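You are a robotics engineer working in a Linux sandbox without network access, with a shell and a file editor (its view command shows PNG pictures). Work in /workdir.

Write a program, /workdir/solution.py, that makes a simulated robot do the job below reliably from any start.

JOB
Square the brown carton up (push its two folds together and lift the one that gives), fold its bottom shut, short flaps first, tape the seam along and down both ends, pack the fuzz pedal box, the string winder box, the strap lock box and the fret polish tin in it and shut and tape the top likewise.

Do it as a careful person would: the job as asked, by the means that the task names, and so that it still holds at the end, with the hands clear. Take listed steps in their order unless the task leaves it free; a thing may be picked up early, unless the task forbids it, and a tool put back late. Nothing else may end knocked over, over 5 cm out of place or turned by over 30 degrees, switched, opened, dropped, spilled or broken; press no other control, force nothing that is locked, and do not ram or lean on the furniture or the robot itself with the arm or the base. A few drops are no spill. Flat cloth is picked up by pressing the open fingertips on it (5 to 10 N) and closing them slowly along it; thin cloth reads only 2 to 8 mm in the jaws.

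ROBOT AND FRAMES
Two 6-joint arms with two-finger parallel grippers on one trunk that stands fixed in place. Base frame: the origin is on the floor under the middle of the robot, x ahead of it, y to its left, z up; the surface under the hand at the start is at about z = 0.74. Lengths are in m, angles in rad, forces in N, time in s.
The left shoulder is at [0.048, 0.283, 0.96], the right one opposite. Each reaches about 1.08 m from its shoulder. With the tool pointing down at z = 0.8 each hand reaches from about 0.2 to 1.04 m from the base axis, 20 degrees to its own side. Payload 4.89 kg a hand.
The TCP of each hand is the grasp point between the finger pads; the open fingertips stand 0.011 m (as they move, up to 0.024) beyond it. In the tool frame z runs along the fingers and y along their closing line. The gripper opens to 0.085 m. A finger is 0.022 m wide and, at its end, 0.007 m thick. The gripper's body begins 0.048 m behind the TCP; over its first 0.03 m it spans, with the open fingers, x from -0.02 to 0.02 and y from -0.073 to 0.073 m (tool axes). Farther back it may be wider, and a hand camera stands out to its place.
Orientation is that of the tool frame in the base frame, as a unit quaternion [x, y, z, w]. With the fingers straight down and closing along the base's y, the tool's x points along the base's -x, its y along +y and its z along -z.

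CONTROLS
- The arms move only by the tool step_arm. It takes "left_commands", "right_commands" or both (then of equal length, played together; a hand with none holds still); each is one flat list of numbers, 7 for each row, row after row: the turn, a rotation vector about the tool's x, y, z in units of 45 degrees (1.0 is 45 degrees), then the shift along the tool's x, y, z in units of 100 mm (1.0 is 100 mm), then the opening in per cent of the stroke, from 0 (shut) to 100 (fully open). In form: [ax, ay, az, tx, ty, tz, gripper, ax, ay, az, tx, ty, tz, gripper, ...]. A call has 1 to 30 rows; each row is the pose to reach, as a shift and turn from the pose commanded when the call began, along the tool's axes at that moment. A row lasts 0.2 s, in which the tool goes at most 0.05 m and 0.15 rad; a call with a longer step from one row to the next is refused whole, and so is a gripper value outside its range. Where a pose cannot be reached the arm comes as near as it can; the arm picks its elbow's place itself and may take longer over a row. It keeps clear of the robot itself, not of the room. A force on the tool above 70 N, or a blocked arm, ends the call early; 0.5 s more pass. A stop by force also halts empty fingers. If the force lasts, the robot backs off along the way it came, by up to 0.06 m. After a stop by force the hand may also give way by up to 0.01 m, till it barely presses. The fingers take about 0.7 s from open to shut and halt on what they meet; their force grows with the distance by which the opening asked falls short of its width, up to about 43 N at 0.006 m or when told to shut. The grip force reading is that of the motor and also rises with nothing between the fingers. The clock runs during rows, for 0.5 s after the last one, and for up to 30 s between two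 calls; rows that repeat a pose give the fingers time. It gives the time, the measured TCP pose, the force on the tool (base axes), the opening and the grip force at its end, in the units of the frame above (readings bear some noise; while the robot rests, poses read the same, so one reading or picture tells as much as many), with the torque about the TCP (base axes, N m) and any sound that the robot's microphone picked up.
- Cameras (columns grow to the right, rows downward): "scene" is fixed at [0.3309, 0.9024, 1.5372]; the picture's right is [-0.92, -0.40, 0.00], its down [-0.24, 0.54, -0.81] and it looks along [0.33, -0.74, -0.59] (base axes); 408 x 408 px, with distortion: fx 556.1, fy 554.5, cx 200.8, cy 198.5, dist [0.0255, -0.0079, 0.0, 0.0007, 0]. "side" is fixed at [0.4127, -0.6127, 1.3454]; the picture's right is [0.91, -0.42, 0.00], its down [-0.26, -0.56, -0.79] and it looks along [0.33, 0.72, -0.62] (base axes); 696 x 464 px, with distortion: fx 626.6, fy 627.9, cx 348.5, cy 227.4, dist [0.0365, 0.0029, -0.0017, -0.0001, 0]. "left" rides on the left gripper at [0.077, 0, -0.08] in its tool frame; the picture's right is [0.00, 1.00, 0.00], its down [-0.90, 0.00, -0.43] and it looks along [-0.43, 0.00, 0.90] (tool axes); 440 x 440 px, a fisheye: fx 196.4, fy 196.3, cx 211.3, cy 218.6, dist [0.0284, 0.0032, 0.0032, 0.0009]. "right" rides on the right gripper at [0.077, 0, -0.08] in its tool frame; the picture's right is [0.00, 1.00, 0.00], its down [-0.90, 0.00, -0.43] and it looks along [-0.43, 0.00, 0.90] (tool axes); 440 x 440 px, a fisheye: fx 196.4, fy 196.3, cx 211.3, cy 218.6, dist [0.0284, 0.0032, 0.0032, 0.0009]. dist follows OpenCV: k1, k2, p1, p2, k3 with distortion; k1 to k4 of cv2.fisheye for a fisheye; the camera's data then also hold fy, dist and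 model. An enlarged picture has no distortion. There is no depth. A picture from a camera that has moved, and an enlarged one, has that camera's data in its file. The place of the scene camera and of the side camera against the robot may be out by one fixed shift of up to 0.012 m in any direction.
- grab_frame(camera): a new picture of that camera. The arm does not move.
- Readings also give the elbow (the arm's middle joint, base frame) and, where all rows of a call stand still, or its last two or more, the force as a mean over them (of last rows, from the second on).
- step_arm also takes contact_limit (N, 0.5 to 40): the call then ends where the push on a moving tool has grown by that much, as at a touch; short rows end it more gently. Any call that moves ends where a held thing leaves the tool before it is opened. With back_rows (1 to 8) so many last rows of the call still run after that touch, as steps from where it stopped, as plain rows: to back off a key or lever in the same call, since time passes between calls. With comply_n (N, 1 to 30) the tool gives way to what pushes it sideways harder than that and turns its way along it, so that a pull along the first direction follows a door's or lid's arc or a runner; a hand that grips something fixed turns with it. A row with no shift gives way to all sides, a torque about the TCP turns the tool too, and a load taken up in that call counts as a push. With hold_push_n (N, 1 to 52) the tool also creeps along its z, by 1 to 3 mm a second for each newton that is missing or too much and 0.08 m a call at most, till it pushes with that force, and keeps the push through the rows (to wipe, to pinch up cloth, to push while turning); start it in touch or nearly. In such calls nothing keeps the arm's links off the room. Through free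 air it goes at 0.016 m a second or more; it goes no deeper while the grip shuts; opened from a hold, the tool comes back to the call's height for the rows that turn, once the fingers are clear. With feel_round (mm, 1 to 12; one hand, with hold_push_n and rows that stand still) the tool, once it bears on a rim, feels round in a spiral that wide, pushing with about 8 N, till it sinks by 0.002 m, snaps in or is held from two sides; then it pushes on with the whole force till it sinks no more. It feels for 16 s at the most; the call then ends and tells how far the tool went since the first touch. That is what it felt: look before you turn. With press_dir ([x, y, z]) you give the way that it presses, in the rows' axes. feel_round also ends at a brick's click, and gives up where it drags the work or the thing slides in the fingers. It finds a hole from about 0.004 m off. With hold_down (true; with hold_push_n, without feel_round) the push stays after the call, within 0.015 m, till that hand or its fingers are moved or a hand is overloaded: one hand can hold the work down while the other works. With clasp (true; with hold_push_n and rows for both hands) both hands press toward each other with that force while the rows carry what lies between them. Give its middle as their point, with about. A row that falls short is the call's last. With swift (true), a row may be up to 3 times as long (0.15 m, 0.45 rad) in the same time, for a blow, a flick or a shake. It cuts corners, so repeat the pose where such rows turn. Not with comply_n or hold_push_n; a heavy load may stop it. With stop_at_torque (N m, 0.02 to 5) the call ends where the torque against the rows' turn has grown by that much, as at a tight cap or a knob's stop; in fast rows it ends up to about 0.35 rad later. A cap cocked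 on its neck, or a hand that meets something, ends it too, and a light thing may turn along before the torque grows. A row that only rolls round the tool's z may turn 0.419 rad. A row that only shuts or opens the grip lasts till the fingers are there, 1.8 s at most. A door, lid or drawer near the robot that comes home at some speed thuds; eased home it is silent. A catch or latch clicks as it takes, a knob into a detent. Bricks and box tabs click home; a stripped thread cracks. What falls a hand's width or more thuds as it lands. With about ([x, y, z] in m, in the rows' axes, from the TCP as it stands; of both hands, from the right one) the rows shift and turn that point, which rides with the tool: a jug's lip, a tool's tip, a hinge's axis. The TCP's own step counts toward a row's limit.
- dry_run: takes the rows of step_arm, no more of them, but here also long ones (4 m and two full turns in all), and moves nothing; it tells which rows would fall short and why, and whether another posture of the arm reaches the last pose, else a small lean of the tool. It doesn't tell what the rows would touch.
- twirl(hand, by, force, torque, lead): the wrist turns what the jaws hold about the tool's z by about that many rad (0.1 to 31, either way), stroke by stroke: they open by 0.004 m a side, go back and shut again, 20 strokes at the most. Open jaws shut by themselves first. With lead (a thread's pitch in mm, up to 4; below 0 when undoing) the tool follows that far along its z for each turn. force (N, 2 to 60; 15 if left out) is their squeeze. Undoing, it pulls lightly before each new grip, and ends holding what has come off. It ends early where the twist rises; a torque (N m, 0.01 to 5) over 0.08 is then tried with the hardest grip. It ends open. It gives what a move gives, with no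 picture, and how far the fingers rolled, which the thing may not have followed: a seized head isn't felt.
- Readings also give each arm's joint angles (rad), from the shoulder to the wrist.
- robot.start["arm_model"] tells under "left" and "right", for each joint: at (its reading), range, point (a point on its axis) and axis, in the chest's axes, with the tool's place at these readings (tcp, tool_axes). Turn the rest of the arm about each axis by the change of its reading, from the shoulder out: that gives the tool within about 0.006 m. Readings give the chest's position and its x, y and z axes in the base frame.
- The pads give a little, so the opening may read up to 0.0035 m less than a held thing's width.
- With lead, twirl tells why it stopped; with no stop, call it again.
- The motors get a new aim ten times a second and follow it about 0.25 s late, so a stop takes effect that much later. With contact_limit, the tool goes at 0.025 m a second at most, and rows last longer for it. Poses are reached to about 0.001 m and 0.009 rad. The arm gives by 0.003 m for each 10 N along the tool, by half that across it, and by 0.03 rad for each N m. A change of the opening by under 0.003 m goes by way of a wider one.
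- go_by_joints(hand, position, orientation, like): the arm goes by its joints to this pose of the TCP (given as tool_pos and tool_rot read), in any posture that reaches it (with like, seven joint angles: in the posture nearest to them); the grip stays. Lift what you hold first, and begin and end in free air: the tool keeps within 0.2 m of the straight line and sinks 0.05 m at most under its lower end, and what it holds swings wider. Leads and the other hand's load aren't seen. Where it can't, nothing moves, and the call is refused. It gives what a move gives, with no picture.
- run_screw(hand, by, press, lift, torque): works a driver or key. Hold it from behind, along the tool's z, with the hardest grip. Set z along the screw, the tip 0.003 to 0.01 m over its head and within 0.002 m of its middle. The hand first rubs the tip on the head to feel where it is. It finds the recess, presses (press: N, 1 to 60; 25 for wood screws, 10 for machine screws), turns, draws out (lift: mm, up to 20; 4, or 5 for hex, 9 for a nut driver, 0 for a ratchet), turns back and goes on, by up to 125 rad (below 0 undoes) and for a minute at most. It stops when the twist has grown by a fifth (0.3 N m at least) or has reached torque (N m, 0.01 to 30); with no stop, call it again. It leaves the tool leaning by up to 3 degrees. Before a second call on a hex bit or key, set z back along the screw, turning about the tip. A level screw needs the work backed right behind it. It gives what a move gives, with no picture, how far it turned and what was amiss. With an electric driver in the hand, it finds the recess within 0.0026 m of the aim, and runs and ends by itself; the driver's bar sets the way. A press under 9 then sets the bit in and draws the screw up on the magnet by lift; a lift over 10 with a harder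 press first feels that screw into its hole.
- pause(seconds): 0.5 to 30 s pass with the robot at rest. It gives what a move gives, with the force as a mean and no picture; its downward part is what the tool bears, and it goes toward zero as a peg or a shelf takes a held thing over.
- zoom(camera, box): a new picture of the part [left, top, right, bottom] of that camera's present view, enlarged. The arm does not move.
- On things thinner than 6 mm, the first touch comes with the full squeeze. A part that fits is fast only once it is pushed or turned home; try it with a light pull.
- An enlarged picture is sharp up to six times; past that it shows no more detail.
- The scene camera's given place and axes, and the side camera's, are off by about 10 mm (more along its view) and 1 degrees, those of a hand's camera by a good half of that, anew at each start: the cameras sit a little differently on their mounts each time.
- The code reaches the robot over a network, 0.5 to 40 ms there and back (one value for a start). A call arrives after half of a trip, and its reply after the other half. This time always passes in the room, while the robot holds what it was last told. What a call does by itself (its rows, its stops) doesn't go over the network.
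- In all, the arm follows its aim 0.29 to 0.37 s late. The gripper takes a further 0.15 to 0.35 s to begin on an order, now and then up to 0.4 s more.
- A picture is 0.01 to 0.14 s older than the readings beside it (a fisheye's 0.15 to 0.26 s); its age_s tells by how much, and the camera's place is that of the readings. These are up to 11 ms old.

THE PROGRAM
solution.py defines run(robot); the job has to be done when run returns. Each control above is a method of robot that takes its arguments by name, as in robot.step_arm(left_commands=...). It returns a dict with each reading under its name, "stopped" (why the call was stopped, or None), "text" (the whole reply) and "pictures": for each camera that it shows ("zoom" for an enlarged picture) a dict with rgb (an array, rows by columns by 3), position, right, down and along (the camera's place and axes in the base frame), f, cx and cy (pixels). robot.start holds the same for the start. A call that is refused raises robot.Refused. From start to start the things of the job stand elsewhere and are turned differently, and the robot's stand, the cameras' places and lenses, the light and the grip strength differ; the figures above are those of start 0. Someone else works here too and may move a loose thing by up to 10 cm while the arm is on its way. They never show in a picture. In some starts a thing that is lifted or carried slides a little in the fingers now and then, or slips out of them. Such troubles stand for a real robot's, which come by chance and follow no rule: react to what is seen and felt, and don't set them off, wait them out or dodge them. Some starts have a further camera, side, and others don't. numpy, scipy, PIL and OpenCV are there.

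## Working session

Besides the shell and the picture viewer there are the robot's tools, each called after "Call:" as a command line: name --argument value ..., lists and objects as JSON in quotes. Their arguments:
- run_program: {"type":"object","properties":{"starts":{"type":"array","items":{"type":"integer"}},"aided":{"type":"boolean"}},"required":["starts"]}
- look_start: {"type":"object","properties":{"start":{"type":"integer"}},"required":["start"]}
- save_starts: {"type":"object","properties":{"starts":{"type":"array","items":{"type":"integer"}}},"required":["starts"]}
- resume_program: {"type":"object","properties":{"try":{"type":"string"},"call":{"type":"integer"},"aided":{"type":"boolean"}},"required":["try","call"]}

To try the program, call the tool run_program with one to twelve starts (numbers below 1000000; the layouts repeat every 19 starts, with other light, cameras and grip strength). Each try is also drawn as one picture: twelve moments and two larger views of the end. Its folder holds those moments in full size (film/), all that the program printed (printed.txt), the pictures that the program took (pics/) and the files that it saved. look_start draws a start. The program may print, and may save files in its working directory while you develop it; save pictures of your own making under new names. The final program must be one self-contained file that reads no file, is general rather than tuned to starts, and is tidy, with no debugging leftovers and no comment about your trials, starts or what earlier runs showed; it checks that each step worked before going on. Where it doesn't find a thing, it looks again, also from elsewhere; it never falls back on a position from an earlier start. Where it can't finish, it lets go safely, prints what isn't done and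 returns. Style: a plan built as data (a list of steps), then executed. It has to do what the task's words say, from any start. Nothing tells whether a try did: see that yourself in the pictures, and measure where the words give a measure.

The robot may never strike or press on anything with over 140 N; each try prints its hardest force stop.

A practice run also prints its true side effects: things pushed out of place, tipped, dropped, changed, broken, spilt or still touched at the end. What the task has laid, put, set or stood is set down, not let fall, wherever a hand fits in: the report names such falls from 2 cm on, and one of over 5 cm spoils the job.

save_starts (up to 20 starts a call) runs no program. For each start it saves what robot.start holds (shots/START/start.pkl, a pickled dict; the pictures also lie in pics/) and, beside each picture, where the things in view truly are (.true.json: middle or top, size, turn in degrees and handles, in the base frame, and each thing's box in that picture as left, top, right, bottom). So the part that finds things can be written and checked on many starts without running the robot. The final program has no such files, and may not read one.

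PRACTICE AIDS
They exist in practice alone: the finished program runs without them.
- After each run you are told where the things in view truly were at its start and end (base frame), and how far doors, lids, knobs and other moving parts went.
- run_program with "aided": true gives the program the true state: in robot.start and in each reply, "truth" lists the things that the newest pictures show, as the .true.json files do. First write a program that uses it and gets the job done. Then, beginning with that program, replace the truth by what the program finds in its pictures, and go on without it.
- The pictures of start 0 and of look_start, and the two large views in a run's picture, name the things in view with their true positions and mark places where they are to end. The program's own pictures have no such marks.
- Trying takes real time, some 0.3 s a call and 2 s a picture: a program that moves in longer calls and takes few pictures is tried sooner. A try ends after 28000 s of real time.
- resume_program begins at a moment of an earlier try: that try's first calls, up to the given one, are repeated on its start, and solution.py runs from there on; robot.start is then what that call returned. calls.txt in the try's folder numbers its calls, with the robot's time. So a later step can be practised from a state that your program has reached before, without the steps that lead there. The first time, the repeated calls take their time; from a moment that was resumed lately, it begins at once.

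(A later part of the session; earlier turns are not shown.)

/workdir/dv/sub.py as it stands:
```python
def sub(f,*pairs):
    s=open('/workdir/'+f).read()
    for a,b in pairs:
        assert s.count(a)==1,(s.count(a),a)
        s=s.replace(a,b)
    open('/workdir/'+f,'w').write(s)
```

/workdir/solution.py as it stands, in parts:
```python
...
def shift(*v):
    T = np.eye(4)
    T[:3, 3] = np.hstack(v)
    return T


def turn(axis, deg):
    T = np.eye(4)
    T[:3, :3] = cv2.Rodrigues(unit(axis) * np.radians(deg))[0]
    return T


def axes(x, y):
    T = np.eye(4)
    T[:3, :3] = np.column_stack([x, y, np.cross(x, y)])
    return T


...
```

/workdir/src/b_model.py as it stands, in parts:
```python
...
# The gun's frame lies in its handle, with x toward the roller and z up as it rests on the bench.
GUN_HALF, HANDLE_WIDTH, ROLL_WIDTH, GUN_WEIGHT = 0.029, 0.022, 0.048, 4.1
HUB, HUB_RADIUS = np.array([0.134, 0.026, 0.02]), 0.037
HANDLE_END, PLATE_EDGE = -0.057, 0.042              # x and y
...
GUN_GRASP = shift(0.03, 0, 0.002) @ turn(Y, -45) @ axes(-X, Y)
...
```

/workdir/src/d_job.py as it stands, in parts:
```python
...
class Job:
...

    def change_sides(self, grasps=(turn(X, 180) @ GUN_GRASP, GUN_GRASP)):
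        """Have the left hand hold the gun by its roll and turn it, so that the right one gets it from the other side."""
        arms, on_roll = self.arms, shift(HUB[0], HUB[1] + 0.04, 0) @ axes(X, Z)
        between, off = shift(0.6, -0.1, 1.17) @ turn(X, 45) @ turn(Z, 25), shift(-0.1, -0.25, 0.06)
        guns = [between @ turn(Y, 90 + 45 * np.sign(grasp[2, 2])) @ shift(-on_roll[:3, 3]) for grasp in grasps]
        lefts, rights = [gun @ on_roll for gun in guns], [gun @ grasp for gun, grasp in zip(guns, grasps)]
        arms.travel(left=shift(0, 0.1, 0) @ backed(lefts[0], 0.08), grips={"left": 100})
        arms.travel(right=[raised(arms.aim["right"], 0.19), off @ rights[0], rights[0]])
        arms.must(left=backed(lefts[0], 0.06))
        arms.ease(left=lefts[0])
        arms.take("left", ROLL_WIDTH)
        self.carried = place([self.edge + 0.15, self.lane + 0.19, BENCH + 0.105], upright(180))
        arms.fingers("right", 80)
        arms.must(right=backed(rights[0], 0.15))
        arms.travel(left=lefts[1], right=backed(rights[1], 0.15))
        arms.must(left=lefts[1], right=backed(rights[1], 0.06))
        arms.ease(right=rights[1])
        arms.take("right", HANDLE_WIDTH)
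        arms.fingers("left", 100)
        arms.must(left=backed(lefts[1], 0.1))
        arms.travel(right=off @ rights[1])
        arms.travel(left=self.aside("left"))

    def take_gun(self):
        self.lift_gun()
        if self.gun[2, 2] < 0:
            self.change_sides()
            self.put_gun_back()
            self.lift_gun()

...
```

```bash
cd /workdir && cat > /tmp/e1.py <<'EOF'
exec(open('/workdir/dv/sub.py').read())
sub('src/d_job.py',
('''    def change_sides(self, grasps=(turn(X, 180) @ GUN_GRASP, GUN_GRASP)):
''','''    def change_sides(self):
'''),
('''        arms, on_roll = self.arms, shift(HUB[0], HUB[1] + 0.04, 0) @ axes(X, Z)
''','''        arms, grasps = self.arms, (turn(X, 180) @ GUN_GRASP, GUN_GRASP)
        on_roll = shift(HUB[0], HUB[1] + 0.04, 0) @ axes(X, Z)
'''),
('''    def take_gun(self):
''','''    def take_gun(self):
        """Take the gun by its handle; if it lies upside down, first lay it back the right way up."""
'''))
sub('src/b_model.py',
('''GUN_HALF, HANDLE_WIDTH, ROLL_WIDTH, GUN_WEIGHT = 0.029, 0.022, 0.048, 4.1
''','''GUN_HALF, HANDLE_WIDTH, ROLL_WIDTH = 0.029, 0.022, 0.048
GUN_WEIGHT = 4.1                                    # N
'''))
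EOF
python3 /tmp/e1.py; python3 dv/mock.py 0,13 2>&1 | tail -3; ./mk final; rm -rf src_v4; cp -r src src_v4; cp solution.py final_v4.py; grep -c DEBUG solution.py; python3 -m pyflakes solution.py 2>&1 | head; awk 'length>130' solution.py | wc -l; wc -l solution.py
```

```text
   only partly in view strap lock box 0.875
calls 291 pics 66 time 1022.7000000000002
0
python3.13: No module named pyflakes
2
1531 solution.py
```

Call:
run_program --starts '[38,190,191,192,195,199,202,205,206,207,208]' --aided false

```text
start 38: the program ran to its end; ended at 1106 s after 366 calls; force stops 0; side effects: none; picture: runs/057_start38/film.png
truly, at the start (base frame, m): brown carton middle [0.763, -0.03, 0.742], turned -90.0 degrees; fuzz pedal box middle [0.68, 0.146, 0.761], turned -159.0 degrees; brown carton inside top [0.718, -0.03, 0.813], turned -90.0 degrees; string winder box middle [0.904, 0.191, 0.755], turned -164.0 degrees; strap lock box middle [0.656, 0.241, 0.753], turned -92.0 degrees; fret polish tin middle [0.8, 0.198, 0.755], turned -60.0 degrees; brown carton back bottom flap middle [0.677, -0.17, 0.751], turned to 0.0 degrees (shut 90.0, open 0.0); brown carton right bottom flap middle [0.681, -0.2, 0.744], turned to -0.0 degrees (shut 90.0, open 0.0); brown carton back wall middle [0.763, -0.17, 0.751], turned to 178.0 degrees (shut 90.0, open 0.0); brown carton right wall middle [0.763, -0.2, 0.744], turned to 2.0 degrees (shut 90.0, open 0.0); bass knob middle [0.596, 0.355, 0.749], turned -90.0 degrees; bass knob middle [0.652, 0.41, 0.749], turned -90.0 degrees; brown carton front bottom flap middle [0.677, -0.03, 0.742], turned to 0.0 degrees (shut 90.0, open 0.0); bridge thumb nut middle [0.596, 0.41, 0.75], turned -90.0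 degrees; bridge saddle middle [0.54, 0.355, 0.749], turned -90.0 degrees; brown carton left bottom flap middle [0.681, 0.0, 0.748], turned to 0.0 degrees (shut 90.0, open 0.0)
truly, at the end (base frame, m): brown carton middle [0.71, -0.137, 0.792], turned 168.0 degrees; fuzz pedal box middle [0.768, -0.033, 0.768], turned 168.0 degrees; brown carton inside top [0.725, -0.067, 0.748], turned 168.0 degrees; string winder box middle [0.755, -0.106, 0.762], turned 168.0 degrees; strap lock box middle [0.659, -0.101, 0.76], turned 168.0 degrees; fret polish tin middle [0.682, -0.033, 0.762], turned -110.0 degrees; brown carton front top flap middle [0.717, -0.102, 0.843], turned to 90.2 degrees (shut 90.0, open 0.0); brown carton back top flap middle [0.726, -0.03, 0.843], turned to 90.3 degrees (shut 90.0, open 0.0); brown carton right top flap middle [0.657, -0.051, 0.839], turned to 89.9 degrees (shut 90.0, open 0.0); brown carton left top flap middle [0.786, -0.082, 0.839], turned to 89.9 degrees (shut 90.0, open 0.0); brown carton back wall middle [0.734, 0.004, 0.792], turned to 92.7 degrees (shut 90.0, open 0.0); brown carton right wall middle [0.622, -0.045, 0.792], turned to 87.3 degrees (shut 90.0, open 0.0); brown carton left wall middle [0.821, -0.088, 0.792], turned to 87.3 degrees (shut 90.0, open 0.0); brown carton front bottom flap middle [0.717, -0.102, 0.742], turned to 90.0 degrees (shut 90.0, open 0.0); brown carton back bottom flap middle [0.726, -0.03, 0.742], turned to 90.0 degrees (shut 90.0, open 0.0); brown carton right bottom flap middle [0.657, -0.051, 0.745], turned to 89.7 degrees (shut 90.0, open 0.0)
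truly, parts that move: brown carton back bottom flap turns from 90 (shut) to 0 (open) degrees: 0 at the start, -1.4 to 90.4 on the way, 90 at the end; brown carton right bottom flap turns from 90 (shut) to 0 (open) degrees: -0 at the start, -0 to 113.9 on the way, 89.7 at the end; brown carton back wall turns from 90 (shut) to 0 (open) degrees: 178 at the start, 48.1 to 178 on the way, 92.7 at the end; brown carton right wall turns from 90 (shut) to 0 (open) degrees: 2 at the start, 2 to 131.9 on the way, 87.3 at the end; brown carton front bottom flap turns from 90 (shut) to 0 (open) degrees: 0 at the start, -0.3 to 90.3 on the way, 90 at the end; brown carton left bottom flap turns from 90 (shut) to 0 (open) degrees: 0 at the start, 0 to 113.8 on the way, 89.7 at the end; brown carton left wall turns from 90 (shut) to 0 (open) degrees: 2 at the start, 2 to 131.9 on the way, 87.3 at the end; brown carton left top flap turns from 90 (shut) to 0 (open) degrees: 0 at the start, -0.1 to 116.4 on the way, 89.9 at the end
The carton is packed, shut and taped.

start 190: the program ran to its end; ended at 1142 s after 380 calls; force stops 0; side effects: none; picture: runs/057_start190/film.png
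truly, at the start (base frame, m): brown carton middle [0.763, -0.03, 0.742], turned -90.0 degrees; fuzz pedal box middle [0.68, 0.146, 0.761], turned -159.0 degrees; brown carton inside top [0.718, -0.03, 0.813], turned -90.0 degrees; string winder box middle [0.904, 0.191, 0.755], turned -164.0 degrees; strap lock box middle [0.656, 0.241, 0.753], turned -92.0 degrees; fret polish tin middle [0.8, 0.198, 0.755], turned -60.0 degrees; bridge saddle middle [0.54, 0.355, 0.749], turned -90.0 degrees; bass knob middle [0.596, 0.355, 0.749], turned -90.0 degrees; bridge saddle middle [0.54, 0.41, 0.749], turned -90.0 degrees; bridge thumb nut middle [0.596, 0.41, 0.75], turned -90.0 degrees; brown carton back bottom flap middle [0.677, -0.17, 0.751], turned to 0.0 degrees (shut 90.0, open 0.0); bridge saddle middle [0.54, 0.465, 0.749], turned -90.0 degrees; bass knob middle [0.652, 0.41, 0.749], turned -90.0 degrees; bridge thumb nut middle [0.596, 0.465, 0.75], turned -90.0 degrees; brown carton front bottom flap middle [0.677, -0.03, 0.742], turned to 0.0 degrees (shut 90.0, open 0.0); bass knob middle [0.652, 0.465, 0.749], turned -90.0 degrees
truly, at the end (base frame, m): brown carton middle [0.706, -0.136, 0.792], turned 169.0 degrees; fuzz pedal box middle [0.763, -0.031, 0.768], turned 169.0 degrees; brown carton inside top [0.72, -0.065, 0.748], turned 169.0 degrees; string winder box middle [0.75, -0.104, 0.762], turned 168.0 degrees; strap lock box middle [0.654, -0.098, 0.76], turned 165.0 degrees; fret polish tin middle [0.68, -0.033, 0.762], turned -79.0 degrees; brown carton front top flap middle [0.713, -0.101, 0.843], turned to 90.2 degrees (shut 90.0, open 0.0); brown carton back top flap middle [0.721, -0.029, 0.843], turned to 90.3 degrees (shut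 90.0, open 0.0); brown carton right top flap middle [0.652, -0.05, 0.839], turned to 90.0 degrees (shut 90.0, open 0.0); brown carton left top flap middle [0.782, -0.079, 0.839], turned to 90.0 degrees (shut 90.0, open 0.0); brown carton back wall middle [0.728, 0.006, 0.792], turned to 92.5 degrees (shut 90.0, open 0.0); brown carton right wall middle [0.617, -0.045, 0.792], turned to 87.5 degrees (shut 90.0, open 0.0); brown carton left wall middle [0.817, -0.085, 0.792], turned to 87.5 degrees (shut 90.0, open 0.0); brown carton front bottom flap middle [0.713, -0.101, 0.742], turned to 90.0 degrees (shut 90.0, open 0.0); brown carton back bottom flap middle [0.721, -0.029, 0.742], turned to 90.0 degrees (shut 90.0, open 0.0); brown carton right bottom flap middle [0.652, -0.05, 0.745], turned to 89.7 degrees (shut 90.0, open 0.0)
truly, parts that move: brown carton back bottom flap turns from 90 (shut) to 0 (open) degrees: 0 at the start, -1.4 to 90.4 on the way, 90 at the end; brown carton front bottom flap turns from 90 (shut) to 0 (open) degrees: 0 at the start, 0 to 90.4 on the way, 90 at the end; brown carton left bottom flap turns from 90 (shut) to 0 (open) degrees: 0 at the start, 0 to 113.7 on the way, 89.7 at the end; brown carton right wall turns from 90 (shut) to 0 (open) degrees: 2 at the start, 2 to 133.1 on the way, 87.5 at the end; brown carton back wall turns from 90 (shut) to 0 (open) degrees: 178 at the start, 46.9 to 178 on the way, 92.5 at the end; brown carton left wall turns from 90 (shut) to 0 (open) degrees: 2 at the start, 2 to 133.1 on the way, 87.5 at the end; brown carton right bottom flap turns from 90 (shut) to 0 (open) degrees: -0 at the start, -0 to 114 on the way, 89.7 at the end; brown carton left top flap turns from 90 (shut) to 0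 (open) degrees: 0 at the start, -0.1 to 116.6 on the way, 90 at the end
pack the strap lock box: the strap lock box has been moved
The carton is packed, shut and taped.

start 191: the program ran to its end; ended at 316 s after 100 calls; force stops 0; side effects: none; picture: runs/057_start191/film.png
truly, at the start (base frame, m): brown carton middle [0.863, -0.08, 0.742], turned -90.0 degrees; fuzz pedal box middle [0.797, 0.112, 0.761], turned -80.0 degrees; brown carton inside top [0.818, -0.08, 0.813], turned -90.0 degrees; string winder box middle [0.946, 0.247, 0.755], turned -16.0 degrees; strap lock box middle [0.838, 0.244, 0.753], turned -99.0 degrees; fret polish tin middle [0.924, 0.17, 0.755], turned -105.0 degrees; bridge saddle middle [0.64, 0.305, 0.749], turned -90.0 degrees; bass knob middle [0.696, 0.305, 0.749], turned -90.0 degrees; bridge saddle middle [0.64, 0.36, 0.749], turned -90.0 degrees; bridge thumb nut middle [0.696, 0.36, 0.75], turned -90.0 degrees; bridge saddle middle [0.64, 0.415, 0.749], turned -90.0 degrees; bridge thumb nut middle [0.696, 0.415, 0.75], turned -90.0 degrees; bass knob middle [0.752, 0.36, 0.749], turned -90.0 degrees; bass knob middle [0.752, 0.415, 0.749], turned -90.0 degrees; bridge saddle middle [0.64, 0.47, 0.749], turned -90.0 degrees; bridge thumb nut middle [0.696, 0.47, 0.75], turned -90.0 degrees
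truly, at the end (base frame, m): brown carton middle [0.816, -0.146, 0.861], turned 0.0 degrees; fuzz pedal box middle [0.797, 0.112, 0.761], turned -80.0 degrees; brown carton inside top [0.815, -0.074, 0.906], turned 0.0 degrees; string winder box middle [0.946, 0.247, 0.755], turned -16.0 degrees; strap lock box middle [0.838, 0.244, 0.753], turned -99.0 degrees; fret polish tin middle [0.924, 0.17, 0.755], turned -105.0 degrees; brown carton front bottom flap middle [0.816, -0.146, 0.948], turned to -0.3 degrees (shut 90.0, open 0.0); brown carton back bottom flap middle [0.849, -0.005, 0.948], turned to -1.5 degrees (shut 90.0, open 0.0); brown carton left bottom flap middle [0.73, -0.075, 0.944], turned to -1.5 degrees (shut 90.0, open 0.0); brown carton right bottom flap middle [0.934, -0.076, 0.944], turned to 1.2 degrees (shut 90.0, open 0.0); brown carton back wall middle [0.849, -0.006, 0.861], turned to 104.1 degrees (shut 90.0, open 0.0); brown carton left wall middle [0.731, -0.075, 0.861], turned to 75.9 degrees (shut 90.0, open 0.0); brown carton right wall middle [0.934, -0.076, 0.861], turned to 75.9 degrees (shut 90.0, open 0.0); brown carton front top flap middle [0.816, -0.145, 0.775], turned to 0.5 degrees (shut 90.0, open 0.0); brown carton back top flap middle [0.849, -0.007, 0.775], turned to 1.6 degrees (shut 90.0, open 0.0); brown carton left top flap middle [0.731, -0.075, 0.779], turned to 0.0 degrees (shut 90.0, open 0.0)
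truly, parts that move: brown carton back bottom flap turns from 90 (shut) to 0 (open) degrees: 0 at the start, -1.5 to 0 on the way, -1.5 at the end; brown carton right bottom flap turns from 90 (shut) to 0 (open) degrees: -0 at the start, -0.1 to 1.4 on the way, 1.2 at the end; brown carton left wall turns from 90 (shut) to 0 (open) degrees: 2 at the start, 2 to 131.3 on the way, 75.9 at the end; brown carton right wall turns from 90 (shut) to 0 (open) degrees: 2 at the start, 2 to 131.3 on the way, 75.9 at the end; brown carton left top flap turns from 90 (shut) to 0 (open) degrees: 0 at the start, 0 to 0 on the way, 0 at the end; brown carton back wall turns from 90 (shut) to 0 (open) degrees: 178 at the start, 48.7 to 178 on the way, 104.1 at the end; brown carton left bottom flap turns from 90 (shut) to 0 (open) degrees: 0 at the start, -1.6 to 0 on the way, -1.5 at the end; brown carton back top flap turns from 90 (shut) to 0 (open) degrees: 0 at the start, 0 to 1.6 on the way, 1.6 at the end
Stopped at 'fold the far short flap of the bottom': it did not work in three goes.
Not done: fold the far short flap of the bottom; fold the near short flap of the bottom; fold the long flaps of the bottom; take the tape gun for the bottom; tape the bottom; put the tape gun back after the bottom; tip the carton on its end; tip it on its bottom; find the things to pack; slide the carton toward them; pack the fuzz pedal box; make room beside the fuzz pedal box; pack the string winder box; pack the strap lock box; make room beside the strap lock box; pack the fret polish tin; turn the carton for taping its top; fold the far short flap of the top; fold the near short flap of the top; fold the long flaps of the top; take the tape gun for the top; tape the top; put the tape gun back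 after the top.

start 192: the program ran to its end; ended at 1147 s after 381 calls; force stops 0; side effects: none; picture: runs/057_start192/film.png
truly, at the start (base frame, m): brown carton middle [0.756, -0.158, 0.742], turned -85.0 degrees; fuzz pedal box middle [0.882, 0.14, 0.761], turned 153.0 degrees; brown carton inside top [0.712, -0.162, 0.813], turned -85.0 degrees; string winder box middle [0.838, 0.02, 0.755], turned -78.0 degrees; strap lock box middle [0.697, 0.024, 0.753], turned -117.0 degrees; fret polish tin middle [0.957, 0.039, 0.755], turned 63.0 degrees; brown carton back bottom flap middle [0.682, -0.305, 0.751], turned to 0.0 degrees (shut 90.0, open 0.0); brown carton right bottom flap middle [0.689, -0.335, 0.744], turned to -0.0 degrees (shut 90.0, open 0.0); bridge saddle middle [0.54, 0.205, 0.749], turned -90.0 degrees; bass knob middle [0.596, 0.205, 0.749], turned -90.0 degrees; bridge saddle middle [0.54, 0.26, 0.749], turned -90.0 degrees; bridge thumb nut middle [0.596, 0.26, 0.75], turned -90.0 degrees; brown carton front bottom flap middle [0.67, -0.166, 0.742], turned to 0.0 degrees (shut 90.0, open 0.0); brown carton left bottom flap middle [0.671, -0.135, 0.748], turned to 0.0 degrees (shut 90.0, open 0.0); bass knob middle [0.652, 0.26, 0.749], turned -90.0 degrees; bridge saddle middle [0.54, 0.315, 0.749], turned -90.0 degrees
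truly, at the end (base frame, m): brown carton middle [0.712, -0.322, 0.792], turned 158.0 degrees; fuzz pedal box middle [0.79, -0.231, 0.768], turned 158.0 degrees; brown carton inside top [0.739, -0.256, 0.748], turned 158.0 degrees; string winder box middle [0.762, -0.299, 0.762], turned -23.0 degrees; strap lock box middle [0.672, -0.277, 0.76], turned 154.0 degrees; fret polish tin middle [0.705, -0.212, 0.762], turned 120.0 degrees; brown carton front top flap middle [0.725, -0.289, 0.843], turned to 90.2 degrees (shut 90.0, open 0.0); brown carton back top flap middle [0.752, -0.222, 0.843], turned to 90.3 degrees (shut 90.0, open 0.0); brown carton right top flap middle [0.677, -0.231, 0.839], turned to 90.0 degrees (shut 90.0, open 0.0); brown carton left top flap middle [0.8, -0.281, 0.839], turned to 90.0 degrees (shut 90.0, open 0.0); brown carton back wall middle [0.765, -0.189, 0.792], turned to 90.3 degrees (shut 90.0, open 0.0); brown carton right wall middle [0.644, -0.217, 0.792], turned to 89.7 degrees (shut 90.0, open 0.0); brown carton left wall middle [0.833, -0.294, 0.792], turned to 89.7 degrees (shut 90.0, open 0.0); brown carton front bottom flap middle [0.725, -0.289, 0.742], turned to 90.0 degrees (shut 90.0, open 0.0); red tape gun middle [0.815, -0.557, 0.769], turned 8.0 degrees; brown carton right bottom flap middle [0.677, -0.231, 0.745], turned to 89.7 degrees (shut 90.0, open 0.0)
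truly, parts that move: brown carton back bottom flap turns from 90 (shut) to 0 (open) degrees: 0 at the start, -1.4 to 90.4 on the way, 90 at the end; brown carton right bottom flap turns from 90 (shut) to 0 (open) degrees: -0 at the start, -0.1 to 112.8 on the way, 89.7 at the end; brown carton front bottom flap turns from 90 (shut) to 0 (open) degrees: 0 at the start, -0.7 to 90.3 on the way, 90 at the end; brown carton left bottom flap turns from 90 (shut) to 0 (open) degrees: 0 at the start, 0 to 114.3 on the way, 89.7 at the end; brown carton back wall turns from 90 (shut) to 0 (open) degrees: 178 at the start, 48.5 to 178 on the way, 90.3 at the end; brown carton right wall turns from 90 (shut) to 0 (open) degrees: 2 at the start, 2 to 131.5 on the way, 89.7 at the end; brown carton left wall turns from 90 (shut) to 0 (open) degrees: 2 at the start, 2 to 131.5 on the way, 89.7 at the end; brown carton left top flap turns from 90 (shut) to 0 (open) degrees: 0 at the start, 0 to 114.8 on the way, 90 at the end
take the tape gun for the bottom: what the right hand held slipped out
The carton is packed, shut and taped.

start 195: the program ran to its end; ended at 1135 s after 380 calls; force stops 0; side effects: none; picture: runs/057_start195/film.png
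truly, at the start (base frame, m): brown carton middle [0.763, -0.08, 0.742], turned -90.0 degrees; fuzz pedal box middle [0.7, 0.09, 0.761], turned 0.0 degrees; brown carton inside top [0.718, -0.08, 0.813], turned -90.0 degrees; string winder box middle [0.897, 0.135, 0.755], turned -77.0 degrees; strap lock box middle [0.703, 0.228, 0.753], turned 76.0 degrees; fret polish tin middle [0.808, 0.146, 0.755], turned -55.0 degrees; bass knob middle [0.652, 0.36, 0.749], turned -90.0 degrees; bridge thumb nut middle [0.596, 0.36, 0.75], turned -90.0 degrees; bass knob middle [0.652, 0.415, 0.749], turned -90.0 degrees; bridge thumb nut middle [0.596, 0.415, 0.75], turned -90.0 degrees; bass knob middle [0.596, 0.305, 0.749], turned -90.0 degrees; bridge saddle middle [0.54, 0.36, 0.749], turned -90.0 degrees; bass knob middle [0.652, 0.47, 0.749], turned -90.0 degrees; bridge saddle middle [0.54, 0.415, 0.749], turned -90.0 degrees; bridge saddle middle [0.54, 0.305, 0.749], turned -90.0 degrees; bridge thumb nut middle [0.596, 0.47, 0.75], turned -90.0 degrees
truly, at the end (base frame, m): brown carton middle [0.722, -0.18, 0.792], turned 167.0 degrees; fuzz pedal box middle [0.78, -0.076, 0.768], turned -13.0 degrees; brown carton inside top [0.737, -0.11, 0.748], turned 167.0 degrees; string winder box middle [0.767, -0.149, 0.762], turned -11.0 degrees; strap lock box middle [0.67, -0.143, 0.76], turned -13.0 degrees; fret polish tin middle [0.692, -0.076, 0.762], turned -111.0 degrees; brown carton front top flap middle [0.729, -0.146, 0.843], turned to 90.2 degrees (shut 90.0, open 0.0); brown carton back top flap middle [0.739, -0.074, 0.843], turned to 90.3 degrees (shut 90.0, open 0.0); brown carton right top flap middle [0.67, -0.094, 0.839], turned to 90.0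 degrees (shut 90.0, open 0.0); brown carton left top flap middle [0.799, -0.126, 0.839], turned to 90.0 degrees (shut 90.0, open 0.0); brown carton back wall middle [0.747, -0.039, 0.792], turned to 92.7 degrees (shut 90.0, open 0.0); brown carton right wall middle [0.635, -0.087, 0.792], turned to 87.3 degrees (shut 90.0, open 0.0); brown carton left wall middle [0.834, -0.132, 0.792], turned to 87.3 degrees (shut 90.0, open 0.0); brown carton front bottom flap middle [0.729, -0.146, 0.742], turned to 90.0 degrees (shut 90.0, open 0.0); brown carton back bottom flap middle [0.739, -0.074, 0.742], turned to 90.0 degrees (shut 90.0, open 0.0); brown carton right bottom flap middle [0.67, -0.094, 0.745], turned to 89.7 degrees (shut 90.0, open 0.0)
truly, parts that move: brown carton back bottom flap turns from 90 (shut) to 0 (open) degrees: 0 at the start, -1.4 to 90.4 on the way, 90 at the end; brown carton right bottom flap turns from 90 (shut) to 0 (open) degrees: -0 at the start, -0 to 112.7 on the way, 89.7 at the end; brown carton right wall turns from 90 (shut) to 0 (open) degrees: 2 at the start, 2 to 133.2 on the way, 87.3 at the end; brown carton back wall turns from 90 (shut) to 0 (open) degrees: 178 at the start, 46.8 to 178 on the way, 92.7 at the end; brown carton left wall turns from 90 (shut) to 0 (open) degrees: 2 at the start, 2 to 133.2 on the way, 87.3 at the end; brown carton right top flap turns from 90 (shut) to 0 (open) degrees: -0 at the start, -0 to 119 on the way, 90 at the end; brown carton left top flap turns from 90 (shut) to 0 (open) degrees: 0 at the start, -0.1 to 115.9 on the way, 90 at the end; brown carton left bottom flap turns from 90 (shut) to 0 (open) degrees: 0 at the start, 0 to 114.4 on the way, 89.7 at the end
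The carton is packed, shut and taped.

start 199: the program ran to its end; ended at 1112 s after 365 calls; force stops 0; side effects: none; picture: runs/057_start199/film.png
truly, at the start (base frame, m): brown carton middle [0.763, -0.13, 0.742], turned -90.0 degrees; fuzz pedal box middle [0.708, 0.059, 0.761], turned 159.0 degrees; brown carton inside top [0.718, -0.13, 0.813], turned -90.0 degrees; string winder box middle [0.858, 0.059, 0.755], turned 167.0 degrees; strap lock box middle [0.644, 0.187, 0.753], turned 117.0 degrees; fret polish tin middle [0.834, 0.167, 0.755], turned 97.0 degrees; brown carton back bottom flap middle [0.677, -0.27, 0.751], turned to 0.0 degrees (shut 90.0, open 0.0); brown carton right bottom flap middle [0.681, -0.3, 0.744], turned to -0.0 degrees (shut 90.0, open 0.0); brown carton back wall middle [0.763, -0.27, 0.751], turned to 178.0 degrees (shut 90.0, open 0.0); brown carton front bottom flap middle [0.677, -0.13, 0.742], turned to 0.0 degrees (shut 90.0, open 0.0); brown carton right wall middle [0.763, -0.3, 0.744], turned to 2.0 degrees (shut 90.0, open 0.0); brown carton left bottom flap middle [0.681, -0.1, 0.748], turned to 0.0 degrees (shut 90.0, open 0.0); bridge saddle middle [0.54, 0.255, 0.749], turned -90.0 degrees; bass knob middle [0.596, 0.255, 0.749], turned -90.0 degrees; bridge saddle middle [0.54, 0.31, 0.749], turned -90.0 degrees; brown carton left wall middle [0.763, -0.1, 0.748], turned to 2.0 degrees (shut 90.0, open 0.0)
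truly, at the end (base frame, m): brown carton middle [0.709, -0.242, 0.792], turned 163.0 degrees; fuzz pedal box middle [0.776, -0.143, 0.768], turned 163.0 degrees; brown carton inside top [0.73, -0.173, 0.748], turned 163.0 degrees; string winder box middle [0.756, -0.214, 0.762], turned 162.0 degrees; strap lock box middle [0.66, -0.199, 0.76], turned 160.0 degrees; fret polish tin middle [0.693, -0.136, 0.762], turned 64.0 degrees; brown carton front top flap middle [0.72, -0.208, 0.843], turned to 90.2 degrees (shut 90.0, open 0.0); brown carton back top flap middle [0.735, -0.137, 0.843], turned to 90.3 degrees (shut 90.0, open 0.0); brown carton right top flap middle [0.664, -0.151, 0.839], turned to 90.0 degrees (shut 90.0, open 0.0); brown carton left top flap middle [0.79, -0.193, 0.839], turned to 90.0 degrees (shut 90.0, open 0.0); brown carton back wall middle [0.745, -0.103, 0.792], turned to 92.7 degrees (shut 90.0, open 0.0); brown carton right wall middle [0.63, -0.142, 0.792], turned to 87.3 degrees (shut 90.0, open 0.0); brown carton left wall middle [0.825, -0.202, 0.792], turned to 87.3 degrees (shut 90.0, open 0.0); brown carton front bottom flap middle [0.72, -0.208, 0.742], turned to 90.0 degrees (shut 90.0, open 0.0); brown carton back bottom flap middle [0.735, -0.137, 0.742], turned to 90.0 degrees (shut 90.0, open 0.0); red tape gun middle [0.81, -0.473, 0.769], turned 5.0 degrees
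truly, parts that move: brown carton back bottom flap turns from 90 (shut) to 0 (open) degrees: 0 at the start, -1.4 to 90.4 on the way, 90 at the end; brown carton right bottom flap turns from 90 (shut) to 0 (open) degrees: -0 at the start, -0 to 113.6 on the way, 89.7 at the end; brown carton back wall turns from 90 (shut) to 0 (open) degrees: 178 at the start, 47.9 to 178 on the way, 92.7 at the end; brown carton front bottom flap turns from 90 (shut) to 0 (open) degrees: 0 at the start, -1 to 90.3 on the way, 90 at the end; brown carton right wall turns from 90 (shut) to 0 (open) degrees: 2 at the start, 2 to 132.1 on the way, 87.3 at the end; brown carton left bottom flap turns from 90 (shut) to 0 (open) degrees: 0 at the start, 0 to 114.3 on the way, 89.7 at the end; brown carton left wall turns from 90 (shut) to 0 (open) degrees: 2 at the start, 2 to 132.1 on the way, 87.3 at the end; brown carton back top flap turns from 90 (shut) to 0 (open) degrees: 0 at the start, -1.5 to 90.4 on the way, 90.3 at the end
The carton is packed, shut and taped.

start 202: the program ran to its end; ended at 404 s after 135 calls; force stops 0; side effects: carton gun on the floor; picture: runs/057_start202/film.png
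truly, at the start (base frame, m): brown carton middle [0.718, -0.23, 0.742], turned -88.0 degrees; fuzz pedal box middle [0.79, -0.061, 0.761], turned -15.0 degrees; brown carton inside top [0.674, -0.232, 0.813], turned -88.0 degrees; string winder box middle [0.826, 0.07, 0.755], turned 63.0 degrees; strap lock box middle [0.674, 0.029, 0.753], turned -131.0 degrees; fret polish tin middle [0.947, 0.005, 0.755], turned 91.0 degrees; bass knob middle [0.652, 0.21, 0.749], turned -90.0 degrees; bridge thumb nut middle [0.596, 0.21, 0.75], turned -90.0 degrees; bass knob middle [0.596, 0.155, 0.749], turned -90.0 degrees; bass knob middle [0.652, 0.265, 0.749], turned -90.0 degrees; bridge thumb nut middle [0.596, 0.265, 0.75], turned -90.0 degrees; thumb rest middle [0.76, 0.235, 0.749], turned 0.0 degrees; bridge saddle middle [0.54, 0.21, 0.749], turned -90.0 degrees; bridge saddle middle [0.54, 0.155, 0.749], turned -90.0 degrees; bass knob middle [0.652, 0.32, 0.749], turned -90.0 degrees; bridge saddle middle [0.54, 0.265, 0.749], turned -90.0 degrees
truly, at the end (base frame, m): brown carton middle [0.685, -0.314, 0.861], turned -29.0 degrees; fuzz pedal box middle [0.79, -0.061, 0.761], turned -15.0 degrees; brown carton inside top [0.72, -0.252, 0.906], turned -29.0 degrees; string winder box middle [0.826, 0.07, 0.755], turned 63.0 degrees; strap lock box middle [0.674, 0.029, 0.753], turned -131.0 degrees; fret polish tin middle [0.947, 0.005, 0.755], turned 91.0 degrees; brown carton front bottom flap middle [0.699, -0.29, 0.934], turned to 51.6 degrees (shut 90.0, open 0.0); brown carton back bottom flap middle [0.741, -0.213, 0.934], turned to 51.7 degrees (shut 90.0, open 0.0); brown carton left bottom flap middle [0.662, -0.219, 0.91], turned to 86.9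 degrees (shut 90.0, open 0.0); brown carton right bottom flap middle [0.778, -0.284, 0.91], turned to 86.9 degrees (shut 90.0, open 0.0); brown carton back wall middle [0.755, -0.189, 0.861], turned to 90.1 degrees (shut 90.0, open 0.0); brown carton left wall middle [0.631, -0.202, 0.861], turned to 89.9 degrees (shut 90.0, open 0.0); brown carton right wall middle [0.809, -0.301, 0.861], turned to 89.9 degrees (shut 90.0, open 0.0); brown carton front top flap middle [0.685, -0.314, 0.775], turned to 1.3 degrees (shut 90.0, open 0.0); brown carton back top flap middle [0.755, -0.19, 0.775], turned to 1.2 degrees (shut 90.0, open 0.0); brown carton left top flap middle [0.631, -0.202, 0.779], turned to -0.0 degrees (shut 90.0, open 0.0)
truly, parts that move: brown carton back bottom flap turns from 90 (shut) to 0 (open) degrees: 0 at the start, -1.4 to 90.3 on the way, 51.7 at the end; brown carton back wall turns from 90 (shut) to 0 (open) degrees: 178 at the start, 46.9 to 178 on the way, 90.1 at the end; brown carton right bottom flap turns from 90 (shut) to 0 (open) degrees: -0 at the start, -0.1 to 113.3 on the way, 86.9 at the end; brown carton front bottom flap turns from 90 (shut) to 0 (open) degrees: 0 at the start, -0.5 to 90.3 on the way, 51.6 at the end; brown carton left wall turns from 90 (shut) to 0 (open) degrees: 2 at the start, 2 to 133.1 on the way, 89.9 at the end; brown carton right wall turns from 90 (shut) to 0 (open) degrees: 2 at the start, 2 to 133.1 on the way, 89.9 at the end; brown carton left top flap turns from 90 (shut) to 0 (open) degrees: 0 at the start, 0 to 0 on the way, -0 at the end; brown carton left bottom flap turns from 90 (shut) to 0 (open) degrees: 0 at the start, 0 to 114 on the way, 86.9 at the end
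tape the bottom: what the right hand held slipped out
Stopped at 'tape the bottom': the tape gun is not to be seen.
Not done: tape the bottom; put the tape gun back after the bottom; tip the carton on its end; tip it on its bottom; find the things to pack; slide the carton toward them; pack the fuzz pedal box; make room beside the fuzz pedal box; pack the string winder box; pack the strap lock box; make room beside the strap lock box; pack the fret polish tin; turn the carton for taping its top; fold the far short flap of the top; fold the near short flap of the top; fold the long flaps of the top; take the tape gun for the top; tape the top; put the tape gun back after the top.

start 205: the program ran to its end; ended at 1114 s after 368 calls; force stops 0; side effects: none; picture: runs/057_start205/film.png
truly, at the start (base frame, m): brown carton middle [0.713, -0.18, 0.742], turned -90.0 degrees; fuzz pedal box middle [0.65, -0.01, 0.761], turned 0.0 degrees; brown carton inside top [0.668, -0.18, 0.813], turned -90.0 degrees; string winder box middle [0.861, 0.007, 0.755], turned -16.0 degrees; strap lock box middle [0.65, 0.058, 0.753], turned -174.0 degrees; fret polish tin middle [0.764, 0.097, 0.755], turned -132.0 degrees; bass knob middle [0.546, 0.205, 0.749], turned -90.0 degrees; bridge saddle middle [0.49, 0.205, 0.749], turned -90.0 degrees; bridge thumb nut middle [0.546, 0.26, 0.75], turned -90.0 degrees; brown carton back bottom flap middle [0.627, -0.32, 0.751], turned to 0.0 degrees (shut 90.0, open 0.0); bridge saddle middle [0.49, 0.26, 0.749], turned -90.0 degrees; bass knob middle [0.602, 0.26, 0.749], turned -90.0 degrees; brown carton right bottom flap middle [0.631, -0.35, 0.744], turned to -0.0 degrees (shut 90.0, open 0.0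); bridge thumb nut middle [0.546, 0.315, 0.75], turned -90.0 degrees; brown carton back wall middle [0.713, -0.32, 0.751], turned to 178.0 degrees (shut 90.0, open 0.0); brown carton front bottom flap middle [0.627, -0.18, 0.742], turned to 0.0 degrees (shut 90.0, open 0.0)
truly, at the end (base frame, m): brown carton middle [0.655, -0.262, 0.792], turned 158.0 degrees; fuzz pedal box middle [0.731, -0.169, 0.768], turned -22.0 degrees; brown carton inside top [0.682, -0.195, 0.748], turned 158.0 degrees; string winder box middle [0.708, -0.239, 0.762], turned -21.0 degrees; strap lock box middle [0.609, -0.215, 0.76], turned 156.0 degrees; fret polish tin middle [0.646, -0.154, 0.762], turned -156.0 degrees; brown carton front top flap middle [0.668, -0.229, 0.843], turned to 90.2 degrees (shut 90.0, open 0.0); brown carton back top flap middle [0.689, -0.159, 0.843], turned to 90.3 degrees (shut 90.0, open 0.0); brown carton right top flap middle [0.618, -0.168, 0.839], turned to 90.0 degrees (shut 90.0, open 0.0); brown carton left top flap middle [0.74, -0.22, 0.839], turned to 89.9 degrees (shut 90.0, open 0.0); brown carton back wall middle [0.702, -0.126, 0.792], turned to 92.5 degrees (shut 90.0, open 0.0); brown carton right wall middle [0.584, -0.157, 0.792], turned to 87.5 degrees (shut 90.0, open 0.0); brown carton left wall middle [0.774, -0.231, 0.792], turned to 87.5 degrees (shut 90.0, open 0.0); brown carton front bottom flap middle [0.668, -0.229, 0.742], turned to 90.0 degrees (shut 90.0, open 0.0); brown carton right bottom flap middle [0.618, -0.168, 0.745], turned to 89.7 degrees (shut 90.0, open 0.0); brown carton back bottom flap middle [0.689, -0.159, 0.742], turned to 90.0 degrees (shut 90.0, open 0.0)
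truly, parts that move: brown carton back bottom flap turns from 90 (shut) to 0 (open) degrees: 0 at the start, -1.4 to 90.4 on the way, 90 at the end; brown carton right bottom flap turns from 90 (shut) to 0 (open) degrees: -0 at the start, -0 to 113.9 on the way, 89.7 at the end; brown carton back wall turns from 90 (shut) to 0 (open) degrees: 178 at the start, 48.4 to 178 on the way, 92.5 at the end; brown carton front bottom flap turns from 90 (shut) to 0 (open) degrees: 0 at the start, -0.6 to 90.3 on the way, 90 at the end; brown carton right wall turns from 90 (shut) to 0 (open) degrees: 2 at the start, 2 to 131.6 on the way, 87.5 at the end; brown carton back top flap turns from 90 (shut) to 0 (open) degrees: 0 at the start, -0.6 to 90.4 on the way, 90.3 at the end; brown carton left wall turns from 90 (shut) to 0 (open) degrees: 2 at the start, 2 to 131.6 on the way, 87.5 at the end; brown carton left top flap turns from 90 (shut) to 0 (open) degrees: 0 at the start, -0.1 to 115.9 on the way, 89.9 at the end
The carton is packed, shut and taped.

start 206: the program ran to its end; ended at 1224 s after 402 calls; force stops 0; side effects: none; picture: runs/057_start206/film.png
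truly, at the start (base frame, m): fuzz pedal box middle [0.744, 0.034, 0.761], turned -176.0 degrees; brown carton inside top [0.697, -0.121, 0.813], turned -99.0 degrees; string winder box middle [0.919, 0.12, 0.755], turned 58.0 degrees; strap lock box middle [0.684, 0.117, 0.753], turned 19.0 degrees; fret polish tin middle [0.796, 0.139, 0.755], turned -176.0 degrees; bass knob middle [0.596, 0.255, 0.749], turned -90.0 degrees; bridge saddle middle [0.54, 0.255, 0.749], turned -90.0 degrees; bridge thumb nut middle [0.596, 0.31, 0.75], turned -90.0 degrees; bridge saddle middle [0.54, 0.31, 0.749], turned -90.0 degrees; bass knob middle [0.652, 0.31, 0.749], turned -90.0 degrees; bridge thumb nut middle [0.596, 0.365, 0.75], turned -90.0 degrees; bridge saddle middle [0.54, 0.365, 0.749], turned -90.0 degrees; bass knob middle [0.652, 0.365, 0.749], turned -90.0 degrees; bridge thumb nut middle [0.596, 0.42, 0.75], turned -90.0 degrees; bridge saddle middle [0.54, 0.42, 0.749], turned -90.0 degrees; bass knob middle [0.652, 0.42, 0.749], turned -90.0 degrees
truly, at the end (base frame, m): brown carton middle [0.697, -0.288, 0.792], turned 158.0 degrees; fuzz pedal box middle [0.77, -0.195, 0.768], turned 158.0 degrees; brown carton inside top [0.723, -0.222, 0.748], turned 158.0 degrees; string winder box middle [0.747, -0.266, 0.762], turned -22.0 degrees; strap lock box middle [0.653, -0.242, 0.76], turned -24.0 degrees; fret polish tin middle [0.688, -0.182, 0.762], turned 149.0 degrees; brown carton front top flap middle [0.71, -0.255, 0.843], turned to 90.2 degrees (shut 90.0, open 0.0); brown carton back top flap middle [0.73, -0.186, 0.843], turned to 90.3 degrees (shut 90.0, open 0.0); brown carton right top flap middle [0.659, -0.195, 0.839], turned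 to 90.0 degrees (shut 90.0, open 0.0); brown carton left top flap middle [0.781, -0.246, 0.839], turned to 90.0 degrees (shut 90.0, open 0.0); brown carton back wall middle [0.744, -0.153, 0.792], turned to 92.7 degrees (shut 90.0, open 0.0); brown carton right wall middle [0.625, -0.183, 0.792], turned to 87.3 degrees (shut 90.0, open 0.0); brown carton left wall middle [0.815, -0.258, 0.792], turned to 87.3 degrees (shut 90.0, open 0.0); red tape gun middle [0.78, -0.523, 0.769], turned 3.0 degrees; brown carton front bottom flap middle [0.71, -0.255, 0.742], turned to 90.0 degrees (shut 90.0, open 0.0); brown carton back bottom flap middle [0.73, -0.186, 0.742], turned to 90.0 degrees (shut 90.0, open 0.0)
truly, parts that move: brown carton back bottom flap turns from 90 (shut) to 0 (open) degrees: 0 at the start, -1.4 to 90.4 on the way, 90 at the end; brown carton right bottom flap turns from 90 (shut) to 0 (open) degrees: -0 at the start, -0 to 113.7 on the way, 89.7 at the end; brown carton back wall turns from 90 (shut) to 0 (open) degrees: 178 at the start, 48.5 to 178 on the way, 92.7 at the end; brown carton right wall turns from 90 (shut) to 0 (open) degrees: 2 at the start, 2 to 131.5 on the way, 87.3 at the end; brown carton back top flap turns from 90 (shut) to 0 (open) degrees: 0 at the start, -1.3 to 90.4 on the way, 90.3 at the end; brown carton right top flap turns from 90 (shut) to 0 (open) degrees: -0 at the start, -0 to 118.5 on the way, 90 at the end; brown carton left wall turns from 90 (shut) to 0 (open) degrees: 2 at the start, 2 to 131.5 on the way, 87.3 at the end; brown carton left bottom flap turns from 90 (shut) to 0 (open) degrees: 0 at the start, 0 to 115.5 on the way, 89.7 at the end
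The carton is packed, shut and taped.

start 207: the program ran to its end; ended at 1130 s after 370 calls; force stops 0; side effects: none; picture: runs/057_start207/film.png
truly, at the start (base frame, m): brown carton middle [0.739, -0.225, 0.742], turned -78.0 degrees; fuzz pedal box middle [0.72, -0.042, 0.761], turned -2.0 degrees; brown carton inside top [0.695, -0.234, 0.813], turned -78.0 degrees; string winder box middle [0.906, -0.007, 0.755], turned 18.0 degrees; strap lock box middle [0.702, 0.081, 0.753], turned 113.0 degrees; fret polish tin middle [0.799, 0.04, 0.755], turned -32.0 degrees; bridge saddle middle [0.59, 0.155, 0.749], turned -90.0 degrees; bridge saddle middle [0.59, 0.21, 0.749], turned -90.0 degrees; bass knob middle [0.646, 0.155, 0.749], turned -90.0 degrees; brown carton back bottom flap middle [0.684, -0.38, 0.751], turned to 0.0 degrees (shut 90.0, open 0.0); bridge thumb nut middle [0.646, 0.21, 0.75], turned -90.0 degrees; brown carton right bottom flap middle [0.694, -0.408, 0.744], turned to -0.0 degrees (shut 90.0, open 0.0); bridge saddle middle [0.59, 0.265, 0.749], turned -90.0 degrees; bridge thumb nut middle [0.646, 0.265, 0.75], turned -90.0 degrees; bass knob middle [0.702, 0.21, 0.749], turned -90.0 degrees; brown carton front bottom flap middle [0.654, -0.243, 0.742], turned to 0.0 degrees (shut 90.0, open 0.0)
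truly, at the end (base frame, m): brown carton middle [0.756, -0.376, 0.792], turned 160.0 degrees; fuzz pedal box middle [0.83, -0.281, 0.768], turned -20.0 degrees; brown carton inside top [0.78, -0.308, 0.748], turned 160.0 degrees; string winder box middle [0.809, -0.352, 0.762], turned -18.0 degrees; strap lock box middle [0.714, -0.333, 0.76], turned 158.0 degrees; fret polish tin middle [0.744, -0.269, 0.762], turned 8.0 degrees; brown carton front top flap middle [0.768, -0.342, 0.843], turned to 90.2 degrees (shut 90.0, open 0.0); brown carton back top flap middle [0.79, -0.273, 0.843], turned to 90.3 degrees (shut 90.0, open 0.0); brown carton right top flap middle [0.717, -0.285, 0.839], turned to 89.9 degrees (shut 90.0, open 0.0); brown carton left top flap middle [0.841, -0.331, 0.839], turned to 89.9 degrees (shut 90.0, open 0.0); brown carton back wall middle [0.802, -0.24, 0.792], turned to 91.2 degrees (shut 90.0, open 0.0); brown carton right wall middle [0.683, -0.274, 0.792], turned to 88.8 degrees (shut 90.0, open 0.0); brown carton left wall middle [0.875, -0.342, 0.792], turned to 88.8 degrees (shut 90.0, open 0.0); brown carton front bottom flap middle [0.768, -0.342, 0.742], turned to 90.0 degrees (shut 90.0, open 0.0); brown carton back bottom flap middle [0.79, -0.273, 0.742], turned to 90.0 degrees (shut 90.0, open 0.0); brown carton right bottom flap middle [0.717, -0.285, 0.745], turned to 89.7 degrees (shut 90.0, open 0.0)
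truly, parts that move: brown carton back bottom flap turns from 90 (shut) to 0 (open) degrees: 0 at the start, -1.4 to 90.3 on the way, 90 at the end; brown carton right bottom flap turns from 90 (shut) to 0 (open) degrees: -0 at the start, -0.1 to 112.7 on the way, 89.7 at the end; brown carton front bottom flap turns from 90 (shut) to 0 (open) degrees: 0 at the start, -0.4 to 90.3 on the way, 90 at the end; brown carton left bottom flap turns from 90 (shut) to 0 (open) degrees: 0 at the start, 0 to 114.9 on the way, 89.7 at the end; brown carton left top flap turns from 90 (shut) to 0 (open) degrees: 0 at the start, -0.5 to 116.1 on the way, 89.9 at the end; brown carton left wall turns from 90 (shut) to 0 (open) degrees: 2 at the start, 2 to 132.6 on the way, 88.8 at the end; brown carton right wall turns from 90 (shut) to 0 (open) degrees: 2 at the start, 2 to 132.6 on the way, 88.8 at the end; brown carton back wall turns from 90 (shut) to 0 (open) degrees: 178 at the start, 47.4 to 178 on the way, 91.2 at the end
The carton is packed, shut and taped.

start 208: the program ran to its end; ended at 1100 s after 368 calls; force stops 0; side effects: none; picture: runs/057_start208/film.png
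truly, at the start (base frame, m): brown carton middle [0.811, -0.048, 0.742], turned -96.0 degrees; fuzz pedal box middle [0.745, 0.168, 0.761], turned 27.0 degrees; brown carton inside top [0.767, -0.043, 0.813], turned -96.0 degrees; string winder box middle [0.887, 0.131, 0.755], turned 3.0 degrees; strap lock box middle [0.734, 0.295, 0.753], turned -144.0 degrees; fret polish tin middle [0.912, 0.221, 0.755], turned -9.0 degrees; bridge saddle middle [0.59, 0.355, 0.749], turned -90.0 degrees; bass knob middle [0.646, 0.355, 0.749], turned -90.0 degrees; brown carton right bottom flap middle [0.711, -0.208, 0.744], turned to -0.0 degrees (shut 90.0, open 0.0); brown carton back bottom flap middle [0.71, -0.178, 0.751], turned to 0.0 degrees (shut 90.0, open 0.0); bridge saddle middle [0.59, 0.41, 0.749], turned -90.0 degrees; bridge thumb nut middle [0.646, 0.41, 0.75], turned -90.0 degrees; brown carton right wall middle [0.792, -0.217, 0.744], turned to 2.0 degrees (shut 90.0, open 0.0); brown carton back wall middle [0.796, -0.187, 0.751], turned to 178.0 degrees (shut 90.0, open 0.0); bass knob middle [0.702, 0.41, 0.749], turned -90.0 degrees; bridge saddle middle [0.59, 0.465, 0.749], turned -90.0 degrees
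truly, at the end (base frame, m): brown carton middle [0.769, -0.199, 0.792], turned 167.0 degrees; fuzz pedal box middle [0.829, -0.095, 0.768], turned -13.0 degrees; brown carton inside top [0.785, -0.129, 0.748], turned 167.0 degrees; string winder box middle [0.816, -0.168, 0.762], turned -12.0 degrees; strap lock box middle [0.719, -0.161, 0.76], turned 166.0 degrees; fret polish tin middle [0.742, -0.094, 0.762], turned -38.0 degrees; brown carton front top flap middle [0.777, -0.164, 0.843], turned to 90.2 degrees (shut 90.0, open 0.0); brown carton back top flap middle [0.787, -0.092, 0.843], turned to 90.3 degrees (shut 90.0, open 0.0); brown carton right top flap middle [0.718, -0.112, 0.839], turned to 89.9 degrees (shut 90.0, open 0.0); brown carton left top flap middle [0.846, -0.144, 0.839], turned to 89.9 degrees (shut 90.0, open 0.0); brown carton back wall middle [0.795, -0.057, 0.792], turned to 92.5 degrees (shut 90.0, open 0.0); brown carton right wall middle [0.683, -0.106, 0.792], turned to 87.5 degrees (shut 90.0, open 0.0); brown carton left wall middle [0.882, -0.15, 0.792], turned to 87.5 degrees (shut 90.0, open 0.0); red tape gun middle [0.851, -0.422, 0.769], turned 18.0 degrees; brown carton front bottom flap middle [0.777, -0.164, 0.742], turned to 90.0 degrees (shut 90.0, open 0.0); brown carton back bottom flap middle [0.787, -0.092, 0.742], turned to 90.0 degrees (shut 90.0, open 0.0)
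truly, parts that move: brown carton right bottom flap turns from 90 (shut) to 0 (open) degrees: -0 at the start, -0.1 to 114 on the way, 89.7 at the end; brown carton back bottom flap turns from 90 (shut) to 0 (open) degrees: 0 at the start, -1.4 to 90.3 on the way, 90 at the end; brown carton right wall turns from 90 (shut) to 0 (open) degrees: 2 at the start, 2 to 133 on the way, 87.5 at the end; brown carton back wall turns from 90 (shut) to 0 (open) degrees: 178 at the start, 47 to 178 on the way, 92.5 at the end; brown carton left bottom flap turns from 90 (shut) to 0 (open) degrees: 0 at the start, 0 to 114 on the way, 89.7 at the end; brown carton left wall turns from 90 (shut) to 0 (open) degrees: 2 at the start, 2 to 133 on the way, 87.5 at the end; brown carton right top flap turns from 90 (shut) to 0 (open) degrees: -0 at the start, -0 to 118.9 on the way, 89.9 at the end; brown carton back top flap turns from 90 (shut) to 0 (open) degrees: 0 at the start, -1.5 to 90.4 on the way, 90.3 at the end
The carton is packed, shut and taped.
```

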